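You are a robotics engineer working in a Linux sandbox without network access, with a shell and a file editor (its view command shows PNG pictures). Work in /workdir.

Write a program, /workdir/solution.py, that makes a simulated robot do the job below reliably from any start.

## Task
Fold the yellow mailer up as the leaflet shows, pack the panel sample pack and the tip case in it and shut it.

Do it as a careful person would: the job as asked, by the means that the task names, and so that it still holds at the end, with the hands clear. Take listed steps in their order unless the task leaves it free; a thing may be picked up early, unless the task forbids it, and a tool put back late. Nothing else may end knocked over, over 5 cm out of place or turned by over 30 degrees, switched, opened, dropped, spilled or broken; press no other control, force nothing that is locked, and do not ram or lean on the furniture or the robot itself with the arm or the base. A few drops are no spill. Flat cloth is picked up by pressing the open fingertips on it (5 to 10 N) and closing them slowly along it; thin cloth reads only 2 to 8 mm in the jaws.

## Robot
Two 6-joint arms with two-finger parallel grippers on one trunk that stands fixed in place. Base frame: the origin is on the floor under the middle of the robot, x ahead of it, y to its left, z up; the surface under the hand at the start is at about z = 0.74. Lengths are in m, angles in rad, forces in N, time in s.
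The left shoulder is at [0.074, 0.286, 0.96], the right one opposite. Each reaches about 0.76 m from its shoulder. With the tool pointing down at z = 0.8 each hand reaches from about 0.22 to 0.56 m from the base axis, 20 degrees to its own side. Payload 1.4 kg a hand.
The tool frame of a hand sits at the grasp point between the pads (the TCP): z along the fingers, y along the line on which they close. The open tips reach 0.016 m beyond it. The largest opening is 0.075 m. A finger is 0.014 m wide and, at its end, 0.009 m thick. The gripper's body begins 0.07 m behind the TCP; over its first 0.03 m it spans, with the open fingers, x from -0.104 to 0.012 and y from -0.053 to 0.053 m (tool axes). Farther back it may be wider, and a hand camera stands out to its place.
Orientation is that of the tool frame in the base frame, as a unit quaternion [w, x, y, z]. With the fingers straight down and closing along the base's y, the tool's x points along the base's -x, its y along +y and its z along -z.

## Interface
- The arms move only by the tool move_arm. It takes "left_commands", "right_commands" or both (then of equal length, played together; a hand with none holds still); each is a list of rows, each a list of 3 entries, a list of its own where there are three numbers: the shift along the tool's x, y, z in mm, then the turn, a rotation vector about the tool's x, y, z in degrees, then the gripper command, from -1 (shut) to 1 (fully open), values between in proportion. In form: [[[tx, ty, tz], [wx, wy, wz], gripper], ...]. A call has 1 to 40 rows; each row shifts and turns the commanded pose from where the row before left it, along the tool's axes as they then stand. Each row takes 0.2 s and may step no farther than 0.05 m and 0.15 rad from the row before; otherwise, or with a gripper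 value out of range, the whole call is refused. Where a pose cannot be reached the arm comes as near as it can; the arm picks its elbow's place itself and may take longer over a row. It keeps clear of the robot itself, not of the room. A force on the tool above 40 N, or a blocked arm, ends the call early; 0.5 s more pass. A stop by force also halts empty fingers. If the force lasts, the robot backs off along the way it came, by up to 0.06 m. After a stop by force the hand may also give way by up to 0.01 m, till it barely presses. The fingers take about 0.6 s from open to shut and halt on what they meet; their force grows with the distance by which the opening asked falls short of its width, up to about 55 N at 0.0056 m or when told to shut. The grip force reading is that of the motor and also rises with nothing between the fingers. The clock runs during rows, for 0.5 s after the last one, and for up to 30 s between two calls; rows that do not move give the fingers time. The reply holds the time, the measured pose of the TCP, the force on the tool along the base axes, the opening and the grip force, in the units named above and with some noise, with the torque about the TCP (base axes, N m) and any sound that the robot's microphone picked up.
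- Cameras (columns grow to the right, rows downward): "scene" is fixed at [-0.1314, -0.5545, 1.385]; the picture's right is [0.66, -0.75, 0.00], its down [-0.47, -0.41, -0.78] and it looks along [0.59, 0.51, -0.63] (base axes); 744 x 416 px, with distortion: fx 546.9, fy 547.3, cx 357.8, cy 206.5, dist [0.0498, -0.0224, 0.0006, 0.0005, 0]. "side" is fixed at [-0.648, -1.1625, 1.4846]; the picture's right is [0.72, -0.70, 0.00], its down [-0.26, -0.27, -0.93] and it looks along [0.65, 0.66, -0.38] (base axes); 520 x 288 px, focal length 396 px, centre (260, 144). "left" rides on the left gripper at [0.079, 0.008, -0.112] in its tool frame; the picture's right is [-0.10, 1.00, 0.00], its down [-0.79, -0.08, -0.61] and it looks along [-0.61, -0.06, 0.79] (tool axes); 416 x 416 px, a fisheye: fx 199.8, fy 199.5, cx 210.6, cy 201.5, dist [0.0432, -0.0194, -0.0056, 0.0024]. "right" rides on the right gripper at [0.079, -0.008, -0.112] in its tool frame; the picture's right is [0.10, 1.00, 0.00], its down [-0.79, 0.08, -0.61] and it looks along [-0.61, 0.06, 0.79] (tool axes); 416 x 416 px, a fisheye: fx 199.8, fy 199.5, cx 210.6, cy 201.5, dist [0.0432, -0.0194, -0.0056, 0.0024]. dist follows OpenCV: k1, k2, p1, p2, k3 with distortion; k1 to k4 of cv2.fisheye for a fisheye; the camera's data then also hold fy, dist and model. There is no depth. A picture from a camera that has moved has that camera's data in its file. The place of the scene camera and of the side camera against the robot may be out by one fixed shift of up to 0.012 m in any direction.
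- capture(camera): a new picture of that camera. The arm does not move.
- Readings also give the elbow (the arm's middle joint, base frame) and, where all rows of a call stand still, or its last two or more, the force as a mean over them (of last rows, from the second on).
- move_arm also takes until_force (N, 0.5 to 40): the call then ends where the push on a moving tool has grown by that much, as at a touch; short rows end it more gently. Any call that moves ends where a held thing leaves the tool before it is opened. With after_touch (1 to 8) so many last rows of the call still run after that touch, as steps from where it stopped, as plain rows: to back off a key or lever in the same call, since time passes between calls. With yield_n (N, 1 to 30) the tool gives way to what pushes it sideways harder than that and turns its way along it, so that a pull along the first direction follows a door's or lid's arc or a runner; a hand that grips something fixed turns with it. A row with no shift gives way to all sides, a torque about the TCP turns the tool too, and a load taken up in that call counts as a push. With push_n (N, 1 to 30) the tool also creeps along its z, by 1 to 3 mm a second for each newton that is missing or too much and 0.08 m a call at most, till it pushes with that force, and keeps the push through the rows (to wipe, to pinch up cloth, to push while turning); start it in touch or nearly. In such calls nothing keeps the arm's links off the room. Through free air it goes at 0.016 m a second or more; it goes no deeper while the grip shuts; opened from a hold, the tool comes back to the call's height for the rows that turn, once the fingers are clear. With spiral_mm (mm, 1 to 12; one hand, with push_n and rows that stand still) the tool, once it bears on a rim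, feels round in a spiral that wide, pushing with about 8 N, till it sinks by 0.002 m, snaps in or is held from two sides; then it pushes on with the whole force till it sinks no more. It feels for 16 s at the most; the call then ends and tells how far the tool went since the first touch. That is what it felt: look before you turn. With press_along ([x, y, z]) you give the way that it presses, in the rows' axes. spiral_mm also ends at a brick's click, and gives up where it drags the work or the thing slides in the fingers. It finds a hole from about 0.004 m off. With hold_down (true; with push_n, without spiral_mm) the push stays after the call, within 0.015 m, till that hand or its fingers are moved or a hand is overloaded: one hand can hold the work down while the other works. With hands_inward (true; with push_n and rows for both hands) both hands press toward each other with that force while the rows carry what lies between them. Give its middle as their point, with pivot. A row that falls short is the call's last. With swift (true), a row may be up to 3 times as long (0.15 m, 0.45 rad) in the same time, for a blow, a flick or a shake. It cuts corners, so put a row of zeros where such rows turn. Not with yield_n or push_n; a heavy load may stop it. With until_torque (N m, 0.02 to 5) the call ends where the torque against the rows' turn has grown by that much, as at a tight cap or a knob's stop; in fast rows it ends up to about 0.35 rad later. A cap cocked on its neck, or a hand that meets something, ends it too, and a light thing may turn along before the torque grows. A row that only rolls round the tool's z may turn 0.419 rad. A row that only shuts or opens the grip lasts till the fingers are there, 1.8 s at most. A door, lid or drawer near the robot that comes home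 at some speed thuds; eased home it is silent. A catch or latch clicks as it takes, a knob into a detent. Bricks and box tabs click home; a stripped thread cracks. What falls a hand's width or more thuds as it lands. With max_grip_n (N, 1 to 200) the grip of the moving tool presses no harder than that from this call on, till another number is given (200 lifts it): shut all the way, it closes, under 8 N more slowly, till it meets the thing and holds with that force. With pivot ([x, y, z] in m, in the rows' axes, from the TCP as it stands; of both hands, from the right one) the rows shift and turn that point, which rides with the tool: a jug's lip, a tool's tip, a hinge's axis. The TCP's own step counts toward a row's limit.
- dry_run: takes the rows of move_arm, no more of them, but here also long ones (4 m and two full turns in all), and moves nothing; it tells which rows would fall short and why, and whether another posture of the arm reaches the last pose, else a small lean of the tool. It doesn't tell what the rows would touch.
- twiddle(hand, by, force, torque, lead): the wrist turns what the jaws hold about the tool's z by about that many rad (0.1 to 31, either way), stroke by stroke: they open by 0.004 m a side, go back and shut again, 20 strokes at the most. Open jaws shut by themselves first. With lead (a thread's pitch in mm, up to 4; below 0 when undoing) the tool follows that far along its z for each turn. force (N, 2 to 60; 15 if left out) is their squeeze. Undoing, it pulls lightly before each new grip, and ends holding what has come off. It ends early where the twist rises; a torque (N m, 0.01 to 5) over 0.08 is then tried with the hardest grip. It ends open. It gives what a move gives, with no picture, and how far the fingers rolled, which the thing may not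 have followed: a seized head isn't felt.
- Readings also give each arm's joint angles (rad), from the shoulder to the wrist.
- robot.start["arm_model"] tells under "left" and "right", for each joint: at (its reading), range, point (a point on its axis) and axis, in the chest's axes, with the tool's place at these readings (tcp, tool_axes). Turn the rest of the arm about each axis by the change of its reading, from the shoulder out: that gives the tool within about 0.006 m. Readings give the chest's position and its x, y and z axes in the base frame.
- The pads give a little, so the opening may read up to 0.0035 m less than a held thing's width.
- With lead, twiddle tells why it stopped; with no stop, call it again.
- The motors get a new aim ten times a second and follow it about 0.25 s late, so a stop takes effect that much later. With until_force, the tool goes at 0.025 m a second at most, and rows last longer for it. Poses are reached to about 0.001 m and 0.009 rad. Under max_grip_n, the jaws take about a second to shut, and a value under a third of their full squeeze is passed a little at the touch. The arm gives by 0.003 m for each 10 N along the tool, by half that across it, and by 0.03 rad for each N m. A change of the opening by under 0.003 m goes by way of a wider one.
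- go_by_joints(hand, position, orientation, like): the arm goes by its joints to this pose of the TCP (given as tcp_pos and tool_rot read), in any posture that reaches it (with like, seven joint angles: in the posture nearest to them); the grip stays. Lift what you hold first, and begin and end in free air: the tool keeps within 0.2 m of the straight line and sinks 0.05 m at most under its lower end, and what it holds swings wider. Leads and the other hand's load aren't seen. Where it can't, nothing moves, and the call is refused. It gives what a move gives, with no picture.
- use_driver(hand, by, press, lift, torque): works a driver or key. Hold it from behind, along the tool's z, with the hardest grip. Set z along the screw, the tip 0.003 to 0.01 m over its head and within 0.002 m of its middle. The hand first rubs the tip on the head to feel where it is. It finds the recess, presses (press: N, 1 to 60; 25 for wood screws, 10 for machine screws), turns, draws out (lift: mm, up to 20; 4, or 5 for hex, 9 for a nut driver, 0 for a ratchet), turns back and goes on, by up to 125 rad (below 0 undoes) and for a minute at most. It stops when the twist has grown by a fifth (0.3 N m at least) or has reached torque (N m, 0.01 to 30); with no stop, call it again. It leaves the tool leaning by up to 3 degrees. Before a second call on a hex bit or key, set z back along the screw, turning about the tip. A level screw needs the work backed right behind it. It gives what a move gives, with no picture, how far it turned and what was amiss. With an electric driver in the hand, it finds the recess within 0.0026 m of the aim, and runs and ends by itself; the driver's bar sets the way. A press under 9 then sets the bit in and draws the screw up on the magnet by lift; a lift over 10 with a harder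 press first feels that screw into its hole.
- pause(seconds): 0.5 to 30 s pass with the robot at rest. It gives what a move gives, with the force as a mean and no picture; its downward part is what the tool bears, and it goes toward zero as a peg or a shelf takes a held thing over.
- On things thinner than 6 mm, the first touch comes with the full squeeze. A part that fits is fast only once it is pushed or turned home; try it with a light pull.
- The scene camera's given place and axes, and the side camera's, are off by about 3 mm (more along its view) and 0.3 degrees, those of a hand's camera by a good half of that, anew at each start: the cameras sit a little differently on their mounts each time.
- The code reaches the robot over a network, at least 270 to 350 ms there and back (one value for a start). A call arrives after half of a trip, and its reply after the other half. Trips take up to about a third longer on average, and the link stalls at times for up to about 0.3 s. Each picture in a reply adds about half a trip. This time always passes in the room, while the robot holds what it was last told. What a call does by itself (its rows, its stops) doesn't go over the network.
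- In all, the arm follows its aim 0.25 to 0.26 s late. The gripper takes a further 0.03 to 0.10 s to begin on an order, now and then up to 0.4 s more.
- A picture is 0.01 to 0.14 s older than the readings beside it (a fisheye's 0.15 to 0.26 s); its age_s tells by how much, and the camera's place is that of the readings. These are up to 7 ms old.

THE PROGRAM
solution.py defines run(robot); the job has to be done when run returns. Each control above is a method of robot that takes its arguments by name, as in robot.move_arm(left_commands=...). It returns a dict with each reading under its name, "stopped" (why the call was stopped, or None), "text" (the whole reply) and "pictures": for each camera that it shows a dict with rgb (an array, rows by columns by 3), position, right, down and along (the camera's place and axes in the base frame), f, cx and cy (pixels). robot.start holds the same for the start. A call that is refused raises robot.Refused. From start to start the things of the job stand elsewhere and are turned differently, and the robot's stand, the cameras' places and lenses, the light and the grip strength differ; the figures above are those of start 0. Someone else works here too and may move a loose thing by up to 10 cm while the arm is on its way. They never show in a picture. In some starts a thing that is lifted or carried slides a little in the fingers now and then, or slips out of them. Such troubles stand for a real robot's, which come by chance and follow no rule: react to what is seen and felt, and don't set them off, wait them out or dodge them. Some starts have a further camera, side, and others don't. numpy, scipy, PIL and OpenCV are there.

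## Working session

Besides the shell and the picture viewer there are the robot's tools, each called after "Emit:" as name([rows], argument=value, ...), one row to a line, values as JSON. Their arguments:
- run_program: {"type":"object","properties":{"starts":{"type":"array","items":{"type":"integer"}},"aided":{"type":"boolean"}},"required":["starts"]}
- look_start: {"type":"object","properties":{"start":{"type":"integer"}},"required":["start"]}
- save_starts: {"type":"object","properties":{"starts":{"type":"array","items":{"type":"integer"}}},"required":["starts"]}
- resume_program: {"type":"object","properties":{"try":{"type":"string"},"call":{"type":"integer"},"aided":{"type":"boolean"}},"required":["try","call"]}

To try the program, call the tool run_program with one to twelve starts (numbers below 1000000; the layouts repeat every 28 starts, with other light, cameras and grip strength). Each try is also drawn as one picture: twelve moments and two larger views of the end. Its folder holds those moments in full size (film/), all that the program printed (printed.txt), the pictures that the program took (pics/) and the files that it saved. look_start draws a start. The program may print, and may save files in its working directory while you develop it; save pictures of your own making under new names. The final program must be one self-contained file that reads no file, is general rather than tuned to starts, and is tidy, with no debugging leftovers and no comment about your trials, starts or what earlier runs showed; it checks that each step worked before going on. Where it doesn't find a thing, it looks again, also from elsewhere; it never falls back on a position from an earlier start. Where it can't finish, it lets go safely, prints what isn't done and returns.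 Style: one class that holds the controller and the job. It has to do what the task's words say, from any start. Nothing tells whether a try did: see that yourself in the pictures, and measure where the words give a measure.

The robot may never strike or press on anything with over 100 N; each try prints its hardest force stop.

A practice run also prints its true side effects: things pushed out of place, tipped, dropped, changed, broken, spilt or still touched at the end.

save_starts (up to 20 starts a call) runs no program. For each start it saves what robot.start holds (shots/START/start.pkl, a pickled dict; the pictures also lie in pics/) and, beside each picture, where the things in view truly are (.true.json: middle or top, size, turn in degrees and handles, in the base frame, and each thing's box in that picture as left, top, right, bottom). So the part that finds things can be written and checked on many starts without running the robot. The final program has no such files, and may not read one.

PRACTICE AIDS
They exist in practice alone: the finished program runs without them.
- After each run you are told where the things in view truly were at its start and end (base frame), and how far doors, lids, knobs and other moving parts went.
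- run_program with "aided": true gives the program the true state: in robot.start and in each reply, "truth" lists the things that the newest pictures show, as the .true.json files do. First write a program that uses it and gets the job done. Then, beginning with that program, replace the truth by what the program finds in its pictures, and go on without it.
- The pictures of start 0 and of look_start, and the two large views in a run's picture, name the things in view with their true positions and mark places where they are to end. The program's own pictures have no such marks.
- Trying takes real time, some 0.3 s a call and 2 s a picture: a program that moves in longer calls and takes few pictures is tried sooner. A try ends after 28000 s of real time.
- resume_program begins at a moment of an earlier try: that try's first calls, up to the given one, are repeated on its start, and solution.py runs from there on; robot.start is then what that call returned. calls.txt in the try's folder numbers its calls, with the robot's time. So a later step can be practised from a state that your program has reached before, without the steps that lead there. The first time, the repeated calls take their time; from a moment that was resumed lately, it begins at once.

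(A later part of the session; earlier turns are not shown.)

```bash
cd /workdir; cat src/d_cam.py src/e_move.py src/z_tail.py hx.py
```

```text
    # ------------------------------------------------------------------ pictures

    def snap(self, side):
        return self.make_shot(side, self.robot.capture(camera=HAND[side])["pictures"][HAND[side]])

    def make_shot(self, side, picture):
        """A hand camera's picture with all that is needed to measure in it."""
        joints = self.joints(side)
        axes = Rotation.from_matrix(np.c_[picture["right"], picture["down"], picture["along"]]).as_matrix()
        self.mounts[side].append(inverse(self.forward(side, joints)) @ frame(axes, np.array(picture["position"]) * 1000))
        rgb = picture["rgb"].astype("f4")
        shot = {"side": side, "joints": joints, "torques": self.weight_torques(side, joints), "rgb": rgb,
                "lens": picture, "mount": self.mount(side), "error": np.zeros(6)}
        shot["hidden"] = self.robot_mask(shot)
        chroma = np.minimum(rgb[..., 0], rgb[..., 1]) - rgb[..., 2]
        shot["card"] = (chroma > .3 * rgb.max(2) + 6) & (rgb[..., 0] > rgb[..., 1])
        shot["yellow"] = cv2.GaussianBlur(chroma, (0, 0), .6) / (np.median(chroma[shot["card"]]) if shot["card"].any() else 100)
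        return shot

    def mount(self, side):
        mounts = np.array(self.mounts[side])
        return frame(Rotation.from_matrix(mounts[:, :3, :3]).mean().as_matrix(), mounts[:, :3, 3].mean(0))

    def camera(self, shot, state=None, error=None):
        """True pose of a picture's camera in the base frame."""
        state = self.state if state is None else state
        side = shot["side"]
        hand = self.corrected(side, shot["joints"], shot["torques"], state)
        error = state[ARM[side]][24:] + (shot["error"] if error is None else error)
        return hand @ shot["mount"] @ frame(turn(error[3:]), error[:3])

    @staticmethod
    def project(shot, points):
        """Pixels of points given in the camera's frame."""
        lens = shot["lens"]
        radius = np.hypot(points[..., 0], points[..., 1]) + 1e-9
        theta = np.minimum(np.arctan2(radius, points[..., 2]), 1.35)
        scale = theta * np.polyval([*lens["dist"][::-1], 1], theta ** 2) / radius
        return points[..., :2] * scale[..., None] * (lens["f"], lens["fy"]) + (lens["cx"], lens["cy"])

    @staticmethod
    def lookup(image, pixels):
        column = np.clip(np.rint(pixels[..., 0]), 0, image.shape[1] - 1).astype(int)
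        return image[np.clip(np.rint(pixels[..., 1]), 0, image.shape[0] - 1).astype(int), column]

    @staticmethod
    def hand_parts(side, opening):
        """Corners of the convex parts of a hand, in its tool frame."""
        def slabs(*levels):
            return np.array([(x, y, z) for xs, ys, z in levels for x in xs for y in ys], float)
        parts = []
        for sign in (1, -1):
            near, mid, far = (sign * (opening / 2 + np.array([0, t])) for t in (5, 17, 23))
            parts.append(slabs(((-7, 6), near, TIP), ((-45, 10), mid, -35)))
            parts.append(slabs(((-45, 10), mid, -35), ((-85, 12), far, -68)))
        parts.append(slabs(((-104, 12), (-53, 53), -70), ((-104, 12), (-53, 53), -100)))
        parts.append(slabs(((-76, -12), (-32, 32), -100), ((-76, -12), (-32, 32), -215)))
        lens = (-8 * side - 14, -8 * side + 14)
        parts.append(slabs(((-20, 96), lens, -105), ((-20, 96), lens, -138)))
        return parts

    def robot_mask(self, shot):
        """Pixels that show the robot's hands or lie outside the lens's circle."""
        side, (rows, columns) = shot["side"], shot["rgb"].shape[:2]
        mask = np.ones((rows, columns), "u1")
        cv2.circle(mask, (columns // 2, rows // 2), int(.54 * rows), 0, -1)
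        cv2.rectangle(mask, (0, 0), (columns - 1, rows - 1), 1, 3)
        width = {s: self.reading[HAND[s] + "_gripper_width"] * 1000 for s in HAND}
        parts = [apply(inverse(shot["mount"]), part) for part in self.hand_parts(side, width[side])[:6]]
        view, points = inverse(self.camera(shot)), self.chain(-side, self.joints(-side))[1]
        parts += [apply(view @ self.true_pose(-side), part) for part in self.hand_parts(-side, width[-side])]
        ball = np.vstack([np.eye(3), -np.eye(3)]) * 48
        parts += [apply(view, np.vstack([points[k] + ball, points[k + 1] + ball])) for k in (1, 2, 3, 4)]
        for part in parts:
            dense = np.vstack([(part[:, None] * t + part[None] * (1 - t)).reshape(-1, 3) for t in (0, .25, .5)])
            dense = dense[dense[:, 2] > .2 * np.linalg.norm(dense, axis=1)]
            if len(dense):
                cv2.fillConvexPoly(mask, cv2.convexHull(np.int32(self.project(shot, dense))), 1)
        return cv2.dilate(mask, np.ones((5, 5), "u1")) > 0

    # ------------------------------------------------------------------ fitting the card to pictures

    def seen_edges(self, shot, state, error=None):
        """The edge samples that a picture should show: panels, flat places, pixels, outward normals."""
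        view = inverse(self.camera(shot, state, error)) @ self.box(state)
        eye, frames, owners = inverse(view)[:3, 3], self.panel_frames(state), self.edge_owner
        rotations = frames[owners, :3, :3]
        sight = eye - self.folded(frames, owners, self.edge_point)
        distance = np.linalg.norm(sight, axis=1)
        sight = np.einsum("nji,nj->ni", rotations, sight / distance[:, None])
        flat = self.edge_point + np.sign(sight[:, 2:]) * UP * CARD / 2
        points = self.folded(frames, owners, flat)
        outward = np.einsum("nij,nj->ni", rotations, self.edge_normal)
        along = np.cross(rotations[:, :, 2], outward)
        pixels = self.project(shot, apply(view, points))
        tangent = self.project(shot, apply(view, points + .1 * along)) - pixels
        normal = np.c_[-tangent[:, 1], tangent[:, 0]] / (np.linalg.norm(tangent, axis=1)[:, None] + 1e-9)
        normal *= np.sign(((self.project(shot, apply(view, points + .1 * outward)) - pixels) * normal).sum(1))[:, None]
        covered = self.first_hit(frames, eye, points - outward, owners) < 1
        backed = np.isfinite(self.first_hit(frames, eye, points + 3 * outward, owners))
        dark_rim = self.edge_cut & ((self.edge_normal * sight).sum(1) * CARD * shot["lens"]["f"] / distance > .8)
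        good = ~covered & (~backed | dark_rim | self.edge_slot) & (np.abs(sight[:, 2]) > .13)
        good &= ~self.lookup(shot["hidden"], pixels) & (points[:, 2] > -1)
        return owners[good], flat[good], pixels[good], normal[good]

    def edge_strength(self, shot, pixels, normals, reach):
        """Offsets along the normals, and how sharply the yellow ends at each of them."""
        offsets = np.arange(-reach - 1, reach + 1.01, .5)
        line = (pixels[:, None] + offsets[None, :, None] * normals[:, None]).astype("f4")
        yellow = cv2.remap(shot["yellow"], line[..., 0], line[..., 1], cv2.INTER_LINEAR)
        drop = (yellow[:, :-4] - yellow[:, 4:]) * (yellow[:, :-4] > .35)
        return offsets[2:-2], np.where(self.lookup(shot["hidden"], line[:, 2:-2]), 0, drop)

    def fit(self, shot):
        """Update the state from the card's edges in a picture. Gives the share of edges found."""
        for index, spread in zip(range(SHOT.start, SHOT.stop), SHOT_SPREAD):
            self.loosen(index, spread, 0)
        free = np.r_[ARM[shot["side"]], SHOT, BOX, FOLD + 1:len(self.state)]
        spreads, prior = np.sqrt(np.diag(self.cov)), np.linalg.inv(self.cov)
        state, information, found = self.state.copy(), prior, 0.0
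        for widest in (20, 14, 10, 7, 5, 3, 3):
            owners, flat, pixels, normals = self.seen_edges(shot, state, state[SHOT])
            if len(owners) < 12:
                return 0.0
            jacobian = np.zeros((len(owners), len(state)))
            points = self.folded(self.panel_frames(state), owners, flat)
            view = inverse(self.camera(shot, state, state[SHOT])) @ self.box(state)
            for index in free:
                nudged, step = state.copy(), 1e-3 * spreads[index]
                nudged[index] += step
                if index > FOLD:
                    moved = apply(view, self.folded(self.panel_frames(nudged), owners, flat))
                else:
                    moved = apply(inverse(self.camera(shot, nudged, nudged[SHOT])) @ self.box(nudged), points)
                jacobian[:, index] = ((self.project(shot, moved) - pixels) * normals).sum(1) / step
            reach = np.clip(2 + 3 * np.sqrt(((jacobian @ self.cov) * jacobian).sum(1)), 3, widest)
            offsets, drop = self.edge_strength(shot, pixels, normals, widest)
            weighted = np.minimum(drop, .3 + .3 * drop) * np.maximum(1 - .6 * (offsets / reach[:, None]) ** 2, 0)
            weighted[np.abs(offsets) > reach[:, None]] = 0
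            best = np.clip(weighted.argmax(1), 2, len(offsets) - 3)[:, None] + np.arange(-2, 3)
            near = np.maximum(np.take_along_axis(drop, best, 1), 0) ** 3 + 1e-9
            miss, strong = (near * offsets[best]).sum(1) / near.sum(1), weighted.max(1) > .1
            change = np.zeros(len(state))
            for _ in range(5):
                weights = strong / (1 + ((miss - jacobian @ change) / np.maximum(.7, reach / 4)) ** 2) / 1.5 ** 2
                information = prior + (jacobian.T * weights) @ jacobian
                change = np.linalg.solve(information, jacobian.T @ (weights * miss) + prior @ (self.state - state))
            state += change
            found = np.mean(strong & (np.abs(miss - jacobian @ change) < 1.2))
        if found > .5:
            cov = np.linalg.inv(information)
            self.state, self.cov, shot["error"] = state, (cov + cov.T) / 2, state[SHOT].copy()
        return found

    # ------------------------------------------------------------------ moving

    def at(self, tip, facing, lean=(0, 0), across=0.0):
        """A hand's pose in the base frame, from its pose at the box."""
        return self.box() @ tool(tip, facing, lean, across)

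    def posture(self, side, goal, margin=0.03):
        return self.solve(side, goal, self.postures(side, goal), margin)

    def aim(self, side, goal):
        """The pose to command so that the hand truly comes to the goal."""
        joints = self.posture(side, goal, -.05)[0]
        command = goal
        for _ in range(2):
            actual = self.corrected(side, joints, self.weight_torques(side, joints), self.state)
            command = self.forward(side, joints) @ inverse(actual) @ goal
            joints = self.solve(side, command, joints, -.05)[0]
        return command

    def rebase(self, side):
        """Take the measured pose for the commanded one; right only while the hand is free."""
        self.command[side] = self.forward(side, self.joints(side))

    def play(self, paths, **options):
        """Run lists of (commanded pose, opening), one a hand. Gives why it stopped early, or None."""
        length = max(len(path) for path in paths.values())
        paths = {side: path + path[-1:] * (length - len(path)) for side, path in paths.items()}
        for first in range(0, length, 40):
            rows = {}
            for side, path in paths.items():
                rows[HAND[side] + "_commands"] = []
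                for pose, self.opening[side] in path[first:first + 40]:
                    step, self.command[side] = inverse(self.command[side]) @ pose, pose
                    rows[HAND[side] + "_commands"].append([
                        step[:3, 3].tolist(), np.degrees(turn_vector(step[:3, :3])).tolist(),
                        float(np.clip(self.opening[side] / 37.5 - 1, -1, 1))])
            self.reading = self.robot.move_arm(**rows, **options)
            trouble = self.reading["stopped"] or next((k for k in self.reading if "out of reach" in k), None)
            if trouble:
                for side in paths:
                    self.rebase(side)
                return trouble
        return None

    def line(self, side, goals, step=10.0, opening=None):
        """Rows through the goals in straight lines. A goal may come with an opening of its own."""
        path, pose, width = [], self.command[side], self.opening[side] if opening is None else opening
        for goal in goals:
            goal, wanted = goal if isinstance(goal, tuple) else (goal, width)
            target = self.aim(side, goal)
            change = inverse(pose) @ target
            count = max(1, int(np.ceil(max(np.linalg.norm(change[:3, 3]) / step,
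                                           np.linalg.norm(turn_vector(change[:3, :3])) / .11))))
            path += [(blend(pose, target, k / count), width + (wanted - width) * k / count) for k in range(1, count + 1)]
            pose, width = target, wanted
        return path

    def move(self, side, *goals, step=10.0, opening=None, **options):
        return self.play({side: self.line(side, goals, step, opening)}, **options)

    def sweep(self, side, goals, opening=None):
        """Rows through the goals by the joints, for long moves in free air."""
        path, joints = [], self.joints(side)
        self.rebase(side)
        for goal in goals:
            target, start = self.posture(side, self.aim(side, goal))[0], joints
            for count in range(1, 80):
                poses = [self.forward(side, start + (target - start) * k / count) for k in range(count + 1)]
                steps = [inverse(a) @ b for a, b in zip(poses, poses[1:])]
                if all(np.linalg.norm(s[:3, 3]) < 36 and np.trace(s[:3, :3]) > 1 + 2 * np.cos(.13) for s in steps):
                    break
            path += [(pose, self.opening[side] if opening is None else opening) for pose in poses[1:] + poses[-1:]]
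            joints = target
        return path

    def travel(self, side, *goals, opening=None):
        return self.play({side: self.sweep(side, goals, opening)})

    def settle(self, side, goal, tolerance=1.0):
        """In free air, correct what the soft joints have left over."""
        for _ in range(3):
            self.rebase(side)
            if np.linalg.norm(apply(self.true_pose(side), (0, 0, TIP)) - apply(goal, (0, 0, TIP))) < tolerance:
                break
            self.move(side, goal)
        self.rebase(side)

    def wait(self, seconds):
        self.reading = self.robot.pause(seconds=seconds)

    def setup(self):
        pass


def run(robot):
    MailerJob(robot).run()
"dev harness"
import sys,pickle,glob,copy,types,os
sys.path.insert(0,'/workdir')
from job import *
np.set_printoptions(suppress=True,precision=1,linewidth=200)
NAME={'front wall':'front','back wall':'back','lid':'lid','tuck flap':'tuck'}
for s_,e_ in (('left','-'),('right','+')):
    for a_,b_ in {'front ear':'front ear','back ear':'back ear','outer wall':'outer','wall top':'top','inner wall':'inner','lid wing':'wing'}.items(): NAME[s_+' '+a_]=b_+e_
SH=lambda n:n.replace('front ear','fe').replace('back ear','be').replace('front','F').replace('back','B').replace('outer','o').replace('inner','i').replace('top','t').replace('wing','w')
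class Spy:
    def __init__(s,robot,n0=0):
        s.robot=robot; s.start=robot.start; s.Refused=robot.Refused; s.n=n0; s.ang={}; s.things={}; s.fresh=set(); s.see(robot.start)
    def see(s,r):
        if 'truth' not in r: return
        s.fresh=set()
        for t in r['truth']:
            s.things[t['name']]=t
            if 'now' in t and t['name'][14:] in NAME: s.ang[NAME[t['name'][14:]]]=t['now']; s.fresh.add(NAME[t['name'][14:]])
    def __getattr__(s,k):
        f=getattr(s.robot,k)
        def g(**kw):
            r=f(**kw); s.n+=1; s.see(r)
            if k!='dry_run':
                if r.get('stopped') and 'until_force' not in kw: print('  STOP#%d'%s.n,r['stopped'][:110])
                for a,b in r.items():
                    if 'out of reach' in a: print('  SHORT#%d'%s.n,a[:5],str(b)[-110:])
                for m in re.findall(r'[^\n]*(?:click|thud|crack|sound)[^\n]*',r.get('text','')): print('  #%d'%s.n,m[:90])
            return r
        return g
class Dev(MailerJob):
    def __init__(s,robot,run=None,mark=None):
        s.shots=[]; s.marks={}
        if run is None: super().__init__(Spy(robot)); return
        s.marks=pickle.load(open(glob.glob(f'/workdir/runs/{run}*/marks.pkl')[0],'rb')); m=copy.deepcopy(s.marks[mark])
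        s.lead={1:np.zeros(3),-1:np.zeros(3)}; s.__dict__.update(m['d']); s.robot=Spy(robot,m['n']); s.robot.ang={**m['ang'],**s.robot.ang}; s.robot.things={**m['things'],**s.robot.things}
        if 't' in robot.start: s.reading=robot.start
        s.build_card_model()
    def core(s): return {k:v for k,v in s.__dict__.items() if k not in ('robot','shots','marks','panel_map')}
    def mark(s,name):
        d=s.core(); d['reading']={k:v for k,v in s.reading.items() if k!='pictures'}
        s.marks[name]=copy.deepcopy(dict(d=d,n=s.robot.n,ang=s.robot.ang,things=s.robot.things)); print(f'== {name} call {s.robot.n} t {s.reading["t"]:.0f}'); s.save()
    def save(s): pickle.dump(s.marks,open('marks.pkl','wb')); pickle.dump(s.shots,open('shots.pkl','wb'))
    def make_shot(s,side,p):
        s.shots.append(dict(side=side,p=p,reading={k:v for k,v in s.reading.items() if k not in('pictures','truth')},state=s.state.copy(),cov=s.cov.copy(),ang=dict(s.robot.ang),fresh=set(s.robot.fresh),things=dict(s.robot.things),n=s.robot.n,arms=s.arms,mounts=copy.deepcopy(s.mounts)))
        return super().make_shot(side,p)
    def truebox(s):
        t=s.robot.things['yellow mailer']; return np.array([t['centre'][0]*1000,t['centre'][1]*1000,740,t['yaw']])
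    def cheat(s,shift=2.,ang=1.5):
        "predict from the truth"
        b=s.truebox()
        for i,sp in ((0,shift),(1,shift),(3,1.)): s.loosen(BOX.start+i,sp,b[i])
        for n,a in s.robot.ang.items(): s.expect(n,a,ang if abs(a)>1 else .3)
    def tell(s,tag='',side=None,across=0):
        o=f'{tag} #{s.robot.n}'
        if side:
            z=(inverse(s.box())@s.true_pose(side))[:3,2]
            o+=f" tip{s.where(side,across).round(0).astype(int)} ln{np.degrees(np.arctan2(-z[:2],-z[2])).round().astype(int)} F{(s.box()[:3,:3].T@np.array(s.reading[HAND[side]+'_ft_force'])).round().astype(int)}"
        if 'yellow mailer' in s.robot.things:
            b=s.truebox(); d=b-s.state[BOX]-getattr(s,"gauge",0); d[3]=wrap(d[3]); d[:2]=s.box()[:2,:2].T@d[:2]; tl=s.robot.things['yellow mailer']['tilt']
            if np.abs(d[[0,1,3]]).max()>2.5 or tl: o+=f' dB{d[[0,1,3]].round().astype(int)} tilt{tl}'
            o+=' '+' '.join(f'{SH(k)}={v:.0f}' for k,v in s.robot.ang.items() if abs(v)>=1.5 and abs(v-getattr(s,'told',{}).get(k,0))>=1)
            s.told=dict(s.robot.ang)
        print(o)
    def calib(s):
        b=s.truebox()
        for i,sp in enumerate((10,10,5,3)): s.loosen(BOX.start+i,sp,b[i])
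        for side in (1,-1):
            s.park(-side); sh=s.arms[side]['points'][0]; c=apply(s.box(),(0,40,0)); h=np.degrees(np.arctan2(*(sh-c)[1::-1])); dist=np.linalg.norm((sh-c)[:2])
            for df,ln,z,off in ((0,(0,0),160,0),(-80,(0,0),110,0),(80,(0,0),110,0),(-70,(0,-25),70,-40),(70,(0,25),70,40),(-90,(35,0),60,0),(0,(25,0),80,40)):
                R=planar(0,0,0,h)[:2,:2]; p=c[:2]+R@(max(0,dist-420),off)
                s.travel(side,tool((*p,740+z),h+df,R@ln),opening=75); s.look(side)
            s.park(side)
        s.gauge=b-s.state[BOX]; print('gauge',s.gauge)
    def peek(s,tag='',side=None,across=0):
        s.robot.capture(camera='scene'); s.tell(tag,side,across)
    def note(s,tag='',side=None,across=0,*more):
        if side: tag+=' w%.0f g%.0f'%(s.width(side),s.reading[HAND[side]+'_grasp_force'])
        if getattr(s,'quiet',0): return s.tell(tag,side,across)
        s.peek(tag,side,across)
    def est(s):
        print('   est-true',' '.join(f'{SH(k)}:{s.angle(k):.0f}/{v:.0f}' for k,v in s.robot.ang.items() if abs(v-s.angle(k))>2.5))
    def look(s,side):
        if getattr(s,'oracle',0): s.snap(side); s.truth(); return 1
        return super().look(side)
    def watch(s,side,angles=(),shift=3,yaw=2.5):
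        if getattr(s,'oracle',0): return super().watch(side,angles,shift,yaw)
        f=super().watch(side,angles,shift,yaw); b=s.truebox(); d=b-s.state[BOX]-getattr(s,'gauge',0); d[3]=wrap(d[3])
        bad={k:(round(s.angle(k)),round(v)) for k,v in s.robot.ang.items() if k in s.robot.fresh and abs(v-s.angle(k))>10}
        if (np.hypot(*d[:2])>8 or abs(d[3])>4) and not s.robot.things['yellow mailer']['tilt']:
            print('  RESCUE box',d.round(),'found%.2f'%f); b=b-getattr(s,'gauge',0)
            for i,sp in ((0,3),(1,3),(3,1.5)): s.loosen(BOX.start+i,sp,b[i])
            bad[0]=0
        if bad:
            print('  RESCUE',{SH(k):v for k,v in bad.items() if k})
            for k in bad:
                if k: s.expect(k,s.robot.ang[k],3)
            f=s.look(side)
        return f
    def truth(s):
        "set the estimate from the truth"
        s.robot.capture(camera='scene'); b=s.truebox()-getattr(s,'gauge',0)
        for i,sp in ((0,.7),(1,.7),(3,.5)): s.loosen(BOX.start+i,sp,b[i])
        for n,a in s.robot.ang.items(): s.expect(n,a,1)
```

```bash
cd /workdir; cat src/f_fold.py
```

```text
    # ------------------------------------------------------------------ elements of folding

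    def park(self, side):
        self.travel(side, tool((250, 140, 1010), 140) if side < 0 else tool((270, -360, 1000), 180))

    def look(self, side):
        return self.fit(self.snap(side))

    def watch(self, side, angles=(), shift=3, yaw=2.5):
        """Look again after a touch that has left creases at about these angles: name -> (angle, spread)."""
        for name, (angle, spread) in dict(angles).items():
            self.expect(name, angle, spread)
        self.box_may_have_moved(shift, yaw)
        return self.look(side)

    def rise(self, side, height, **options):
        """Straight up, till the fingertips are that high over the table."""
        self.rebase(side)
        pose = self.true_pose(side)
        pose[2, 3] += max(0.0, height - self.where(side)[2])
        self.move(side, pose, step=20, **options)

    def hold(self, side, place, facing, lean, force=12, opening=0, over=70):
        """Press the card onto the table at a place of the box, and keep pressing."""
        self.travel(side, self.at((*place, over), facing, lean), opening=opening)
        self.look(side)
        near = self.at((*place, CARD + 5 + np.hypot(*lean) / 7), facing, lean)
        self.move(side, near, step=15)
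        self.settle(side, near)
        down = (-near[2, :3]).tolist()
        self.stay(side, 6, push_n=4, press_along=down)
        self.stay(side, 5, push_n=force, hold_down=True, press_along=down)

    def stay(self, side, rows, **options):
        return self.play({side: [(self.command[side], self.opening[side])] * rows}, **options)

    def hook(self, crease, way, reach, z, facing, lean, opening):
        """Pose that puts the pad of the outer finger `reach` outward of a point of a crease."""
        outer = np.sign(polar(facing - 90) @ way)
        return self.at((*(np.array(crease) + reach * np.array(way)), z), facing, lean, outer * opening / 2)

    def downward(self, side):
        return (-self.true_pose(side)[2, :3]).tolist()

    def width(self, side):
        return self.reading[HAND[side] + "_gripper_width"] * 1000

    def touch_down(self, side, force):
        """From just above the card, come down on it softly and then press."""
        self.stay(side, 7, push_n=4, press_along=self.downward(side))
        self.stay(side, 4, push_n=force, press_along=self.downward(side))

    def lever_front(self, side, x, facing, most):
        """Pin the floor with one finger, catch the front wall's edge with the other and roll the hand."""
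        reach = 58.4 * polar(self.angle("front"))
        opening = reach[0] + (1 if reach[1] < 4 else 5)
        outer = np.sign(polar(facing - 90)[1] * -1)
        pose = lambda gap, z: self.hook((x, -54), (0, -1), reach[0] + gap, z, facing, (0, -2), opening)
        self.travel(side, pose(4, 50 + reach[1]), opening=opening)
        self.box_may_have_moved(2, 1)
        self.look(side)
        near = pose(opening - reach[0] + .6, 8)
        self.move(side, near)
        self.settle(side, near)
        self.touch_down(side, 24 if reach[1] < 4 else 16)
        self.note("down", side, outer * opening / 2)
        self.play({side: [(self.command[side], 0)] * 7}, push_n=24, max_grip_n=6)
        self.note("shut", side, outer * opening / 2)
        held = self.width(side)
        pivot = frame(place=(0, -outer * (held / 2 + 9), TIP))
        rolled = 0
        for grip in (12, 12, 12)[:most // 15]:
            start = self.command[side]
            rows = [(start @ pivot @ frame(turn((np.radians(-3 * outer * k), 0, 0))) @ inverse(pivot), 0) for k in range(1, 6)]
            self.play({side: rows}, push_n=22, max_grip_n=grip, press_along=self.downward(side))
            self.note("roll", side, outer * held / 2)
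            if self.width(side) < held - 12:
                break
            rolled += 15
        start, width = self.command[side], self.width(side)
        lift = inverse(self.true_pose(side))[:3, 2]
        self.play({side: [(start @ frame(place=lift * 6 * k), min(75, width + 4 * k)) for k in range(0, 6)]}, max_grip_n=200)
        self.rise(side, 75)
        self.expect("front", .55 * (self.angle("front") + rolled) - 2, 8)
        self.box_may_have_moved(3, 1.5)
        self.look(side)
        self.note("released")

    def note(self, *what):
        pass

    def grip_front(self, side, x=50, lean=0, z=24):
        """Take the front wall between the pads from above; it comes upright as they close."""
        start, facing = min(self.angle("front"), 85), 90 - 90 * side

        def astride(angle, slack):
            out, up = 58.4 * polar(angle)
            height, opening = z - 58.4 + max(up, 40), out + CARD + slack
            tip = (side * (x + (height - z) * np.tan(np.radians(lean))), -54 - out / 2, height)
            return self.at(tip, facing, (side * lean, 0)), min(opening, 75)

        down, opening = astride(start, 22)
        self.travel(side, frame(place=(0, 0, 30)) @ down @ frame(place=(0, 0, -50)), opening=opening)
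        self.box_may_have_moved(2, 1)
        self.look(side)
        self.move(side, down)
        self.settle(side, down, 2)
        self.note("astride", side)
        self.move(side, astride(start, 10), *[astride(angle, 0) for angle in np.linspace(start, 88, 8)], astride(90, 7), astride(90, 7))
        self.settle(side, astride(90, 7)[0], 2)
        self.play({side: [(self.command[side], 0)] * 3}, max_grip_n=200)
        self.stay(side, 7, push_n=3, press_along=self.downward(side))
        self.expect("front", 90, 4)
        self.box_may_have_moved(3, 2)
        self.look(side)
        self.note("gripped", side)

    def release_front(self, side):
        """Open the hand so that the front wall springs back clear of the fingers, and lift it off."""
        self.rebase(side)
        pose, out = self.true_pose(side), -self.box()[:3, 1]
        self.move(side, (pose, 12), (frame(place=out * 6) @ pose, 40), (frame(place=out * 22) @ pose, 72), step=6)
        self.rebase(side)
        self.move(side, frame(place=UP * 30) @ self.true_pose(side) @ frame(place=(0, 0, -45)), step=15)

    def carry(self, side, place):
        """Slide the box, which the hand holds by its front wall, to a place (x, y, yaw)."""
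        self.rebase(side)
        hold, start = inverse(self.box()) @ self.true_pose(side), self.state[BOX].copy()
        change = np.array([place[0] - start[0], place[1] - start[1], 0, wrap(place[2] - start[3])])
        lifted = start + (0, 0, 5, 0)
        count = int(abs(change[3]) / 15) + 1
        goals = [planar(*lifted + change * k / count) @ hold for k in range(count + 1)] + [planar(*start + change) @ hold]
        self.move(side, *goals, step=12)
        self.placed(side, hold)

    def placed(self, side, hold):
        """Take the box's place from the hand that holds it, and check it in a picture."""
        box = self.true_pose(side) @ inverse(hold)
        for offset, value, spread in ((0, box[0, 3], 4), (1, box[1, 3], 4), (3, np.degrees(np.arctan2(box[1, 0], box[0, 0])), 2.5)):
            self.loosen(BOX.start + offset, spread, value)
        self.look(side)

    def posed(self, angles):
        """The panels' frames with some creases at other angles."""
        state = self.state.copy()
        for name, angle in angles.items():
            state[FOLD + INDEX[name]] = angle
        return self.panel_frames(state)

    def touching(self, name, angles, flat, facing, lean, gap=0.0, opening=0):
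        """Pose of a hand whose fingers touch a panel's outer face, with their tip over a point of the flat blank."""
        panel = self.posed(angles)[INDEX[name]]
        pose = tool(apply(panel, (*flat, 0)), facing, lean)
        points = apply(inverse(panel) @ pose, self.finger_points(opening))
        family = [INDEX[other] for other in PANELS if self.hangs_on(other, name)]
        pose[:3, 3] -= panel[:3, 2] * (gap + points[np.isin(self.panel_at(points), family), 2].max())
        return self.box() @ pose

    def follow(self, side, goals, tolerance=3.0, most=25, holder=None, **options):
        """Against a load, lead the soft arm through goals that ride with the box. Gives what is missing at the end."""
        goals = [goal if isinstance(goal, tuple) else (goal, self.opening[side]) for goal in goals]
        goals = [(inverse(self.box()) @ pose, opening) for pose, opening in goals]
        hold = inverse(self.true_pose(holder)) @ self.box() if holder else None
        for pose, opening in goals:
            for _ in range(3):
                if self.move(side, (frame(place=self.lead[side]) @ self.box() @ pose, opening), step=6, **options):
                    self.lead[side] = np.zeros(3)
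                if holder:
                    self.set_box(self.true_pose(holder) @ hold)
                missing = apply(self.box() @ pose, (0, 0, TIP)) - apply(self.true_pose(side), (0, 0, TIP))
                lead = self.lead[side] + missing * (1, 1, .6)
                self.lead[side] = lead * min(1, most / np.linalg.norm(lead))
                if np.linalg.norm(missing) < tolerance:
                    break
        return np.linalg.norm(missing)

    def set_box(self, pose):
        self.state[BOX] += (*(pose[:2, 3] - self.state[BOX][:2]), 0,
                            wrap(np.degrees(np.arctan2(pose[1, 0], pose[0, 0])) - self.state[BOX][3]))

    def hangs_on(self, name, ancestor):
        return name is not None and (name == ancestor or self.hangs_on(PANELS[name][0], ancestor))

    @staticmethod
    def finger_points(opening):
        up, wide, thick = np.meshgrid(np.linspace(0, 1, 43), np.linspace(0, 1, 7), (-1, 1))
        low, high = -7 - 78 * up, 7 + 5 * up
        return np.stack([low + (high - low) * wide, thick * (opening / 2 + 9 + 14 * up), TIP - 84 * up], -1).reshape(-1, 3)

    def let_go(self, side, opening=45, height=90):
        self.play({side: [(self.command[side], opening)] * 3})
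        self.rise(side, height)

    def crease_back(self, side, most=152):
        """One hand pins the back wall while the other, which holds the front wall, shuts the blank like a book."""
        facing = 90 + 90 * side
        aside = self.at((-side * 150, 100, 130), facing, (-side * 30, 0))
        self.travel(-side, aside, opening=0)
        self.hold(-side, (-side * 60, 95), facing, (-side * 38, 8), 18)
        self.note("H", -side)
        self.rebase(side)
        hold = inverse(self.box()) @ self.true_pose(side)

        def swung(angle, lean):
            out, up = (108 - np.interp(angle, (20, 60), (0, 5))) * polar(angle)
            return self.box() @ frame(turn((-np.radians(lean), 0, 0)), (0, 54 - out, up)) @ frame(place=(0, 54, 0)) @ hold

        def swing(start, end, **options):
            self.move(side, *[swung(*goal) for goal in np.linspace(start, end, int(abs(end[0] - start[0]) / 8) + 2)[1:]], step=8, **options)
            self.note("swing%d %s" % (end[0], apply(inverse(self.box()) @ self.true_pose(side) @ inverse(hold), (0, -54, 0)).round()), side)

        def pressing(angle, radius, lean, opening):
            out, up = radius * polar(angle) + 4 * polar(angle - 90)
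            return self.at((x, 57 - out, up), 90 - 90 * side, (0, lean), side * (opening / 2 + 4)), opening

        x = apply(hold, (0, 0, TIP))[0]
        swing((0, 0), (106, 12))
        press = lambda: dict(push_n=10, press_along=self.downward(side))
        self.stay(side, 4, hold_down=True, **press())
        self.rebase(-side)
        self.move(-side, frame(place=self.box()[:3, 1] * 8) @ self.true_pose(-side) @ frame(place=(0, 0, -20)), aside)
        self.park(-side)
        self.note("Hoff", side)
        swing((106, 12), (128, 12), **press())
        swing((128, 12), (144, 12))
        self.move(side, pressing(138, 104, 10, 14), pressing(145, 94, 6, 45), pressing(155, 92, 2, 72), pressing(172, 92, -3, 75), step=6)
        self.note("low", side, side * 41)
        self.stay(side, 8, push_n=10, press_along=self.downward(side))
        self.note("flat", side, side * 41)
        self.move(side, pressing(165, 92, -3, 75), pressing(150, 92, 2, 70), pressing(135, 94, 8, 45), pressing(128, 104, 10, 12), step=6)
        self.note("raised", side, side * 10)
        self.play({side: [(self.command[side], 0)] * 4})
        self.note("regrip", side)
        hold = tool((x, -54, 5), 90 - 90 * side)
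        swing((128, 10), (112, 10))
        self.stay(side, 5, **press())
        swing((112, 10), (85, -5), **press())
        swing((85, -5), (55, -20), **press())
        self.rebase(side)
        swing((55, -20), (30, -10))
        swing((30, -10), (5, 0))
        self.expect("back", 85, 8)
        self.placed(side, hold)

    def grip_upright_front(self, side, x=38, lean=27, wall=84, z=24):
        """Take the creased front wall from above, holding it a little short of upright."""
        def astride(angle):
            return self.at((side * x, -54 - z / np.tan(np.radians(angle)), z), 90 - 90 * side, (side * lean, angle - 90))

        start = np.clip(self.angle("front"), 70, 90)
        self.travel(side, astride(start) @ frame(place=(0, 0, -75)), opening=36)
        self.watch(side, shift=1, yaw=1)
        self.move(side, astride(start), astride(wall))
        self.settle(side, astride(wall), 1.5)
        self.play({side: [(self.command[side], 0)] * 4}, max_grip_n=200)
        self.watch(side, {"front": (wall, 3)})
        self.note("gripped", side)

    def unhand(self, side, opening=36, back=70):
        """Open the jaws and draw the hand back along its fingers."""
        self.play({side: [(self.command[side], opening)] * 3})
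        self.rebase(side)
        self.move(side, self.true_pose(side) @ frame(place=(0, 0, -back)), step=15)

    def push_ear(self, side, wall, angles, facing, leans, dwell):
        """With shut fingertips, push an ear round through the angles and come away again."""
        ear, start = wall + " ear" + END[side], self.angle(wall)

        def against(angle, gap=0):
            if wall == "back":
                leaning, height = np.interp(angle, (0, 25, 60, 100), (start, 84, 84, start + 2)), np.interp(angle, (45, 90), (28, 18))
            else:
                leaning, height = start, 20
            flat = (side * 123, (54 + height) * (1 if wall == "back" else -1))
            return self.touching(ear, {ear: angle, wall: start if gap > 6 else leaning}, flat, 90 + side * (facing - 90),
                                 (side * 43, np.interp(angle, *leans)), gap)

        def beside(angle):
            return frame(place=self.box()[:3, 0] * side * 40) @ against(angle, 10)

        self.travel(side, raised(beside(self.angle(ear)), 70), opening=0)
        self.watch(side, shift=1, yaw=1)
        first = self.angle(ear)
        self.move(side, beside(first), against(first, 8))
        self.move(side, *[against(angle) for angle in np.arange(angles, first + 5, -15)[::-1]], step=6)
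        self.note(ear, side)
        self.wait(dwell)
        rest = .58 * angles - 2
        self.move(side, *[against(angle, 3) for angle in np.arange(angles - 20, rest, -20)], against(rest, 7), step=8)
        self.move(side, frame(place=self.box()[:3, 0] * side * 25) @ against(rest, 7))
        self.rise(side, 110)
        self.watch(side, {ear: (rest, 10), wall: (start, 5)})
        self.note("done", side)

    def fold_ears(self, side):
        self.push_ear(side, "back", 75, -90, ((45, 75), (-15, -22)), .5)
        self.push_ear(side, "back", 158, 0, ((45, 100), (-20, -20)), 4)
        self.push_ear(side, "front", 158, 0, ((45, 110, 150), (-12, 0, 14)), 4)

    def grip_back_ear(self, side):
        """Take a back ear between the pads, bring the back wall upright by it and press the box down."""
        def astride(angle):
            ear = self.posed({"back": angle, "back ear" + END[side]: 90})[INDEX["back ear" + END[side]]]
            return self.at(apply(ear, (side * 117, 84, CARD / 2)), -90, (0, 47 - angle))

        self.travel(side, raised(astride(self.angle("back")) @ frame(place=(0, 0, -50)), 30), opening=32)
        self.watch(side, shift=1, yaw=1)
        start = self.angle("back")
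        self.move(side, astride(start) @ frame(place=(0, 0, -50)), astride(start))
        self.settle(side, astride(start), 1.5)
        self.play({side: [(self.command[side], 0)] * 4}, max_grip_n=200)
        self.note("ear held", side)
        self.move(side, *[astride(angle) for angle in np.linspace(start, 91, 4)], step=6)
        self.press_down(side)
        self.note("upright", side)

    def press_down(self, side, force=12):
        self.touch_down(side, force)
        self.stay(side, 2, push_n=force, hold_down=True, press_along=self.downward(side))

    def roll_side(self, side):
        """Raise a side flap, bend it over the ears and pinch it till its tabs are in the floor's slots."""
        def jaws(x, z, lean, opening, finger=-1):
            """The end of the inner (-1) or outer (1) finger's pad at that place."""
            return self.at((side * x, -8, z + 3), -90, (side * lean, -33), -finger * side * opening / 2), opening

        def under(angle, deep, gap=0.0):
            """The shut fingers' inner flank under the flap's edge."""
            x, z = (88.2, 0) + 122.8 * polar(angle) - deep * polar(50) + (9 + deep / 6 + gap) * polar(-40)
            return jaws(x, z, 40, 0)

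        self.travel(side, raised(under(20, 30, 25)[0], 80), opening=0)
        self.watch(side)
        self.rebase(-side)
        hold, edge = self.true_pose(-side), self.box() @ frame(place=(-side * 88.2, 0, 0))
        self.move(-side, edge @ frame(turn((0, np.radians(-side * 12), 0))) @ inverse(edge) @ hold)
        self.move(side, under(20, 30, 25), under(20, 30))
        self.move(-side, hold)
        self.press_down(-side)
        self.move(side, under(30, 26), under(40, 22), under(48, 22), step=6)
        self.move(side, under(56, 34), jaws(128, 64, 38, 10), step=6)
        self.move(side, jaws(112, 74, 35, 40), jaws(92, 82, 32, 60), step=6)
        self.move(side, jaws(76, 79, 35, 58), jaws(64, 73, 35, 48), jaws(90, 50, 35, 34, 1), step=4)
        self.move(side, jaws(89, 44, 20, 42, 1), step=4)
        self.note("D", side, -side * self.width(side) / 2)
        self.move(side, jaws(89, 36, 6, 38, 1), step=4)
        self.move(side, jaws(89, 22, 0, 34, 1), jaws(89, 14, 0, 32, 1), step=3)
        self.note("F", side, -side * self.width(side) / 2)
        self.jaws = jaws

    def seat_side(self, side):
        """Press a rolled side wall down till its tabs click into the slots."""
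        over = lambda z: self.at((side * 83.5, -8, z), -90, (0, -33))
        self.rise(side, 80)
        self.move(side, (over(80), 0), over(70))
        self.settle(side, over(70))
        self.touch_down(side, 18)
        self.rise(side, 80)
        self.expect("top" + END[side], 90, 1)
        self.expect("inner" + END[side], 90, 1)

    def grip_wall(self, side, y=-8, lean=33):
        astride = lambda z: self.at((side * 85, y, z), -90, (0, -lean))
        self.travel(side, astride(85), opening=36)
        self.watch(side, shift=1, yaw=1)
        self.move(side, astride(85), astride(35))
        self.settle(side, astride(35))
        self.play({side: [(self.command[side], 0)] * 4}, max_grip_n=200)

    def at_lid(self, side, out, up, inward, lean):
        """Pose of a hand that comes from the side, with its jaws across the lid's plane."""
        lid = self.panel_frames(self.state)[INDEX["lid"]] @ frame(turn((-np.pi / 2, 0, 0)), (0, 113.1, CARD / 2))
        return self.box() @ lid @ tool((side * out, -inward, up), 90 - 90 * side, (side * lean, 0))

    def fold_wing(self, side, lean=55, dwell=1):
        """Push a wing round with one finger of the open hand, then pinch it against the lid."""
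        def front_pad(out, inward, opening=48):
            return self.at_lid(side, out, 44, inward - opening / 2, lean), opening

        self.travel(side, front_pad(150, -25)[0] @ frame(place=(0, 0, -30)), opening=48)
        self.watch(side, shift=1, yaw=1)
        self.move(side, front_pad(150, -25), front_pad(112, -22))
        self.move(side, front_pad(112, 26), step=6)
        self.note("wing35", side)
        self.move(side, front_pad(98, 36), front_pad(77, 35), step=6)
        self.note("wing90", side)
        self.move(side, front_pad(64, 28), front_pad(54, 21), step=6)
        self.note("wing140", side)
        self.move(side, front_pad(54, 10, 14), front_pad(54, 5, 4), step=3)
        self.wait(dwell)
        self.note("pinched", side)
        self.move(side, front_pad(54, 12, 20), step=3)
        self.rebase(side)
        self.move(side, front_pad(57, 24, 42), front_pad(65, 34, 52), front_pad(85, 38, 56), front_pad(130, 38, 56), step=6)
        self.watch(side, {"wing" + END[side]: (92, 8), "lid": (self.angle("lid"), 4)})
        self.note("wing", side)

    def grip_lid(self, side, lean=66):
        """Take the upright lid from the side, over its flat wing."""
        self.travel(side, self.at_lid(side, 165, 80, 0, lean), opening=36)
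        self.watch(side, shift=1, yaw=1)
        self.move(side, self.at_lid(side, 140, 70, 0, lean), self.at_lid(side, 64, 50, 0, lean))
        self.settle(side, self.at_lid(side, 64, 50, 0, lean), 1.5)
        self.play({side: [(self.command[side], 0)] * 4}, max_grip_n=200)

    def fold_tuck(self, side, most=112, dwell=1):
        def against(angle, reach, gap=0):
            return self.touching("tuck", {"tuck": angle}, (side * 20, reach), -90, (side * 15, -35), gap)

        beside = lambda pose: frame(place=self.box()[:3, 0] * side * 100) @ pose
        self.travel(side, beside(against(0, 238, 10)), opening=0)
        self.watch(side, shift=1, yaw=1)
        self.move(side, beside(against(0, 238, 10)), against(0, 238, 10))
        self.lead[side] = np.zeros(3)
        self.follow(side, [against(35, 245), against(65, 254)], holder=-side)
        self.note("tuck65", side)
        self.follow(side, [against(angle, 256) for angle in np.linspace(90, most, 2)], 4, holder=-side)
        self.wait(dwell)
        self.note("tuck", side)
        rest = .56 * most - 2
        self.move(side, *[against(angle, 256, 3) for angle in np.arange(most - 20, rest, -20)], against(rest - 10, 256, 10), step=8)
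        self.move(side, beside(against(rest - 10, 256, 10)))
        self.watch(side, {"tuck": (rest, 8)})
        self.note("tucked", side)

    def shut_lid(self, side):
        """Astride the lid's front edge, one finger swings the lid down while the other keeps the tuck pushed in."""
        def spots(slope, tuck, ahead, behind):
            back = np.interp(slope, (88, 95), (87.5, 85))
            frames = self.posed({"back": back, "lid": 180 - back - slope, "tuck": tuck})
            return apply(frames[INDEX["tuck"]], (0, 217.6 + ahead, 0)), apply(frames[INDEX["lid"]], (0, 217.6 - behind, 0))

        def jaws(place, pitch, opening):
            tilted = frame(turn((np.radians(pitch), 0, 0)), place)
            return self.box() @ tilted @ tool((0, -opening / 2, 3), 90 - 90 * side, (side * 25, 0)), opening

        def vee(slope, tuck, ahead, behind):
            front, rear = spots(slope, tuck, ahead, behind)
            return jaws(rear, np.degrees(np.arctan2(rear[2] - front[2], rear[1] - front[1])), np.linalg.norm(front - rear))

        start = 180 - self.angle("back") - self.angle("lid")
        over = lambda height: jaws(spots(start, 90, 0, 0)[1] + (0, 5, height), 0, 36)
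        self.travel(side, frame(place=self.box()[:3, 0] * side * 110) @ over(40)[0], opening=36)
        self.watch(side, shift=1, yaw=1)
        self.move(side, over(35), over(20))
        self.settle(side, over(20)[0], 1.5)
        self.move(side, over(-5), vee(88, 100, 30, 9), step=4)
        self.note("e88", side)
        self.move(side, vee(75, 106, 30, 13), step=4)
        self.note("e75", side)
        self.move(side, vee(60, 110, 30, 18), vee(48, 112, 30, 22), step=4)
        self.note("e48", side)
        self.lead[side] = np.zeros(3)
        self.follow(side, [vee(36, 116, 30, 24)], 2, most=12)
        self.note("e36", side)
        self.follow(side, [vee(25, 114, 30, 24)], 3, most=12)
        self.note("e25", side)
        self.move(side, vee(16, 102, 16, 30), step=3)
        self.note("e16", side)
        self.move(side, jaws(spots(12, 90, 0, 30)[1], 2, 48), jaws(spots(10, 90, 0, 30)[1], 2, 62), step=4)
        self.note("opened", side)
        self.move(side, jaws(spots(3, 90, 0, 30)[1], 2, 62), step=4)
        self.note("down", side)
        self.touch_down(side, 8)
        self.note("pressed", side)
        self.rise(side, 75)
        self.note("75", side)
        self.rise(side, 140)
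        self.note("free", side)
```

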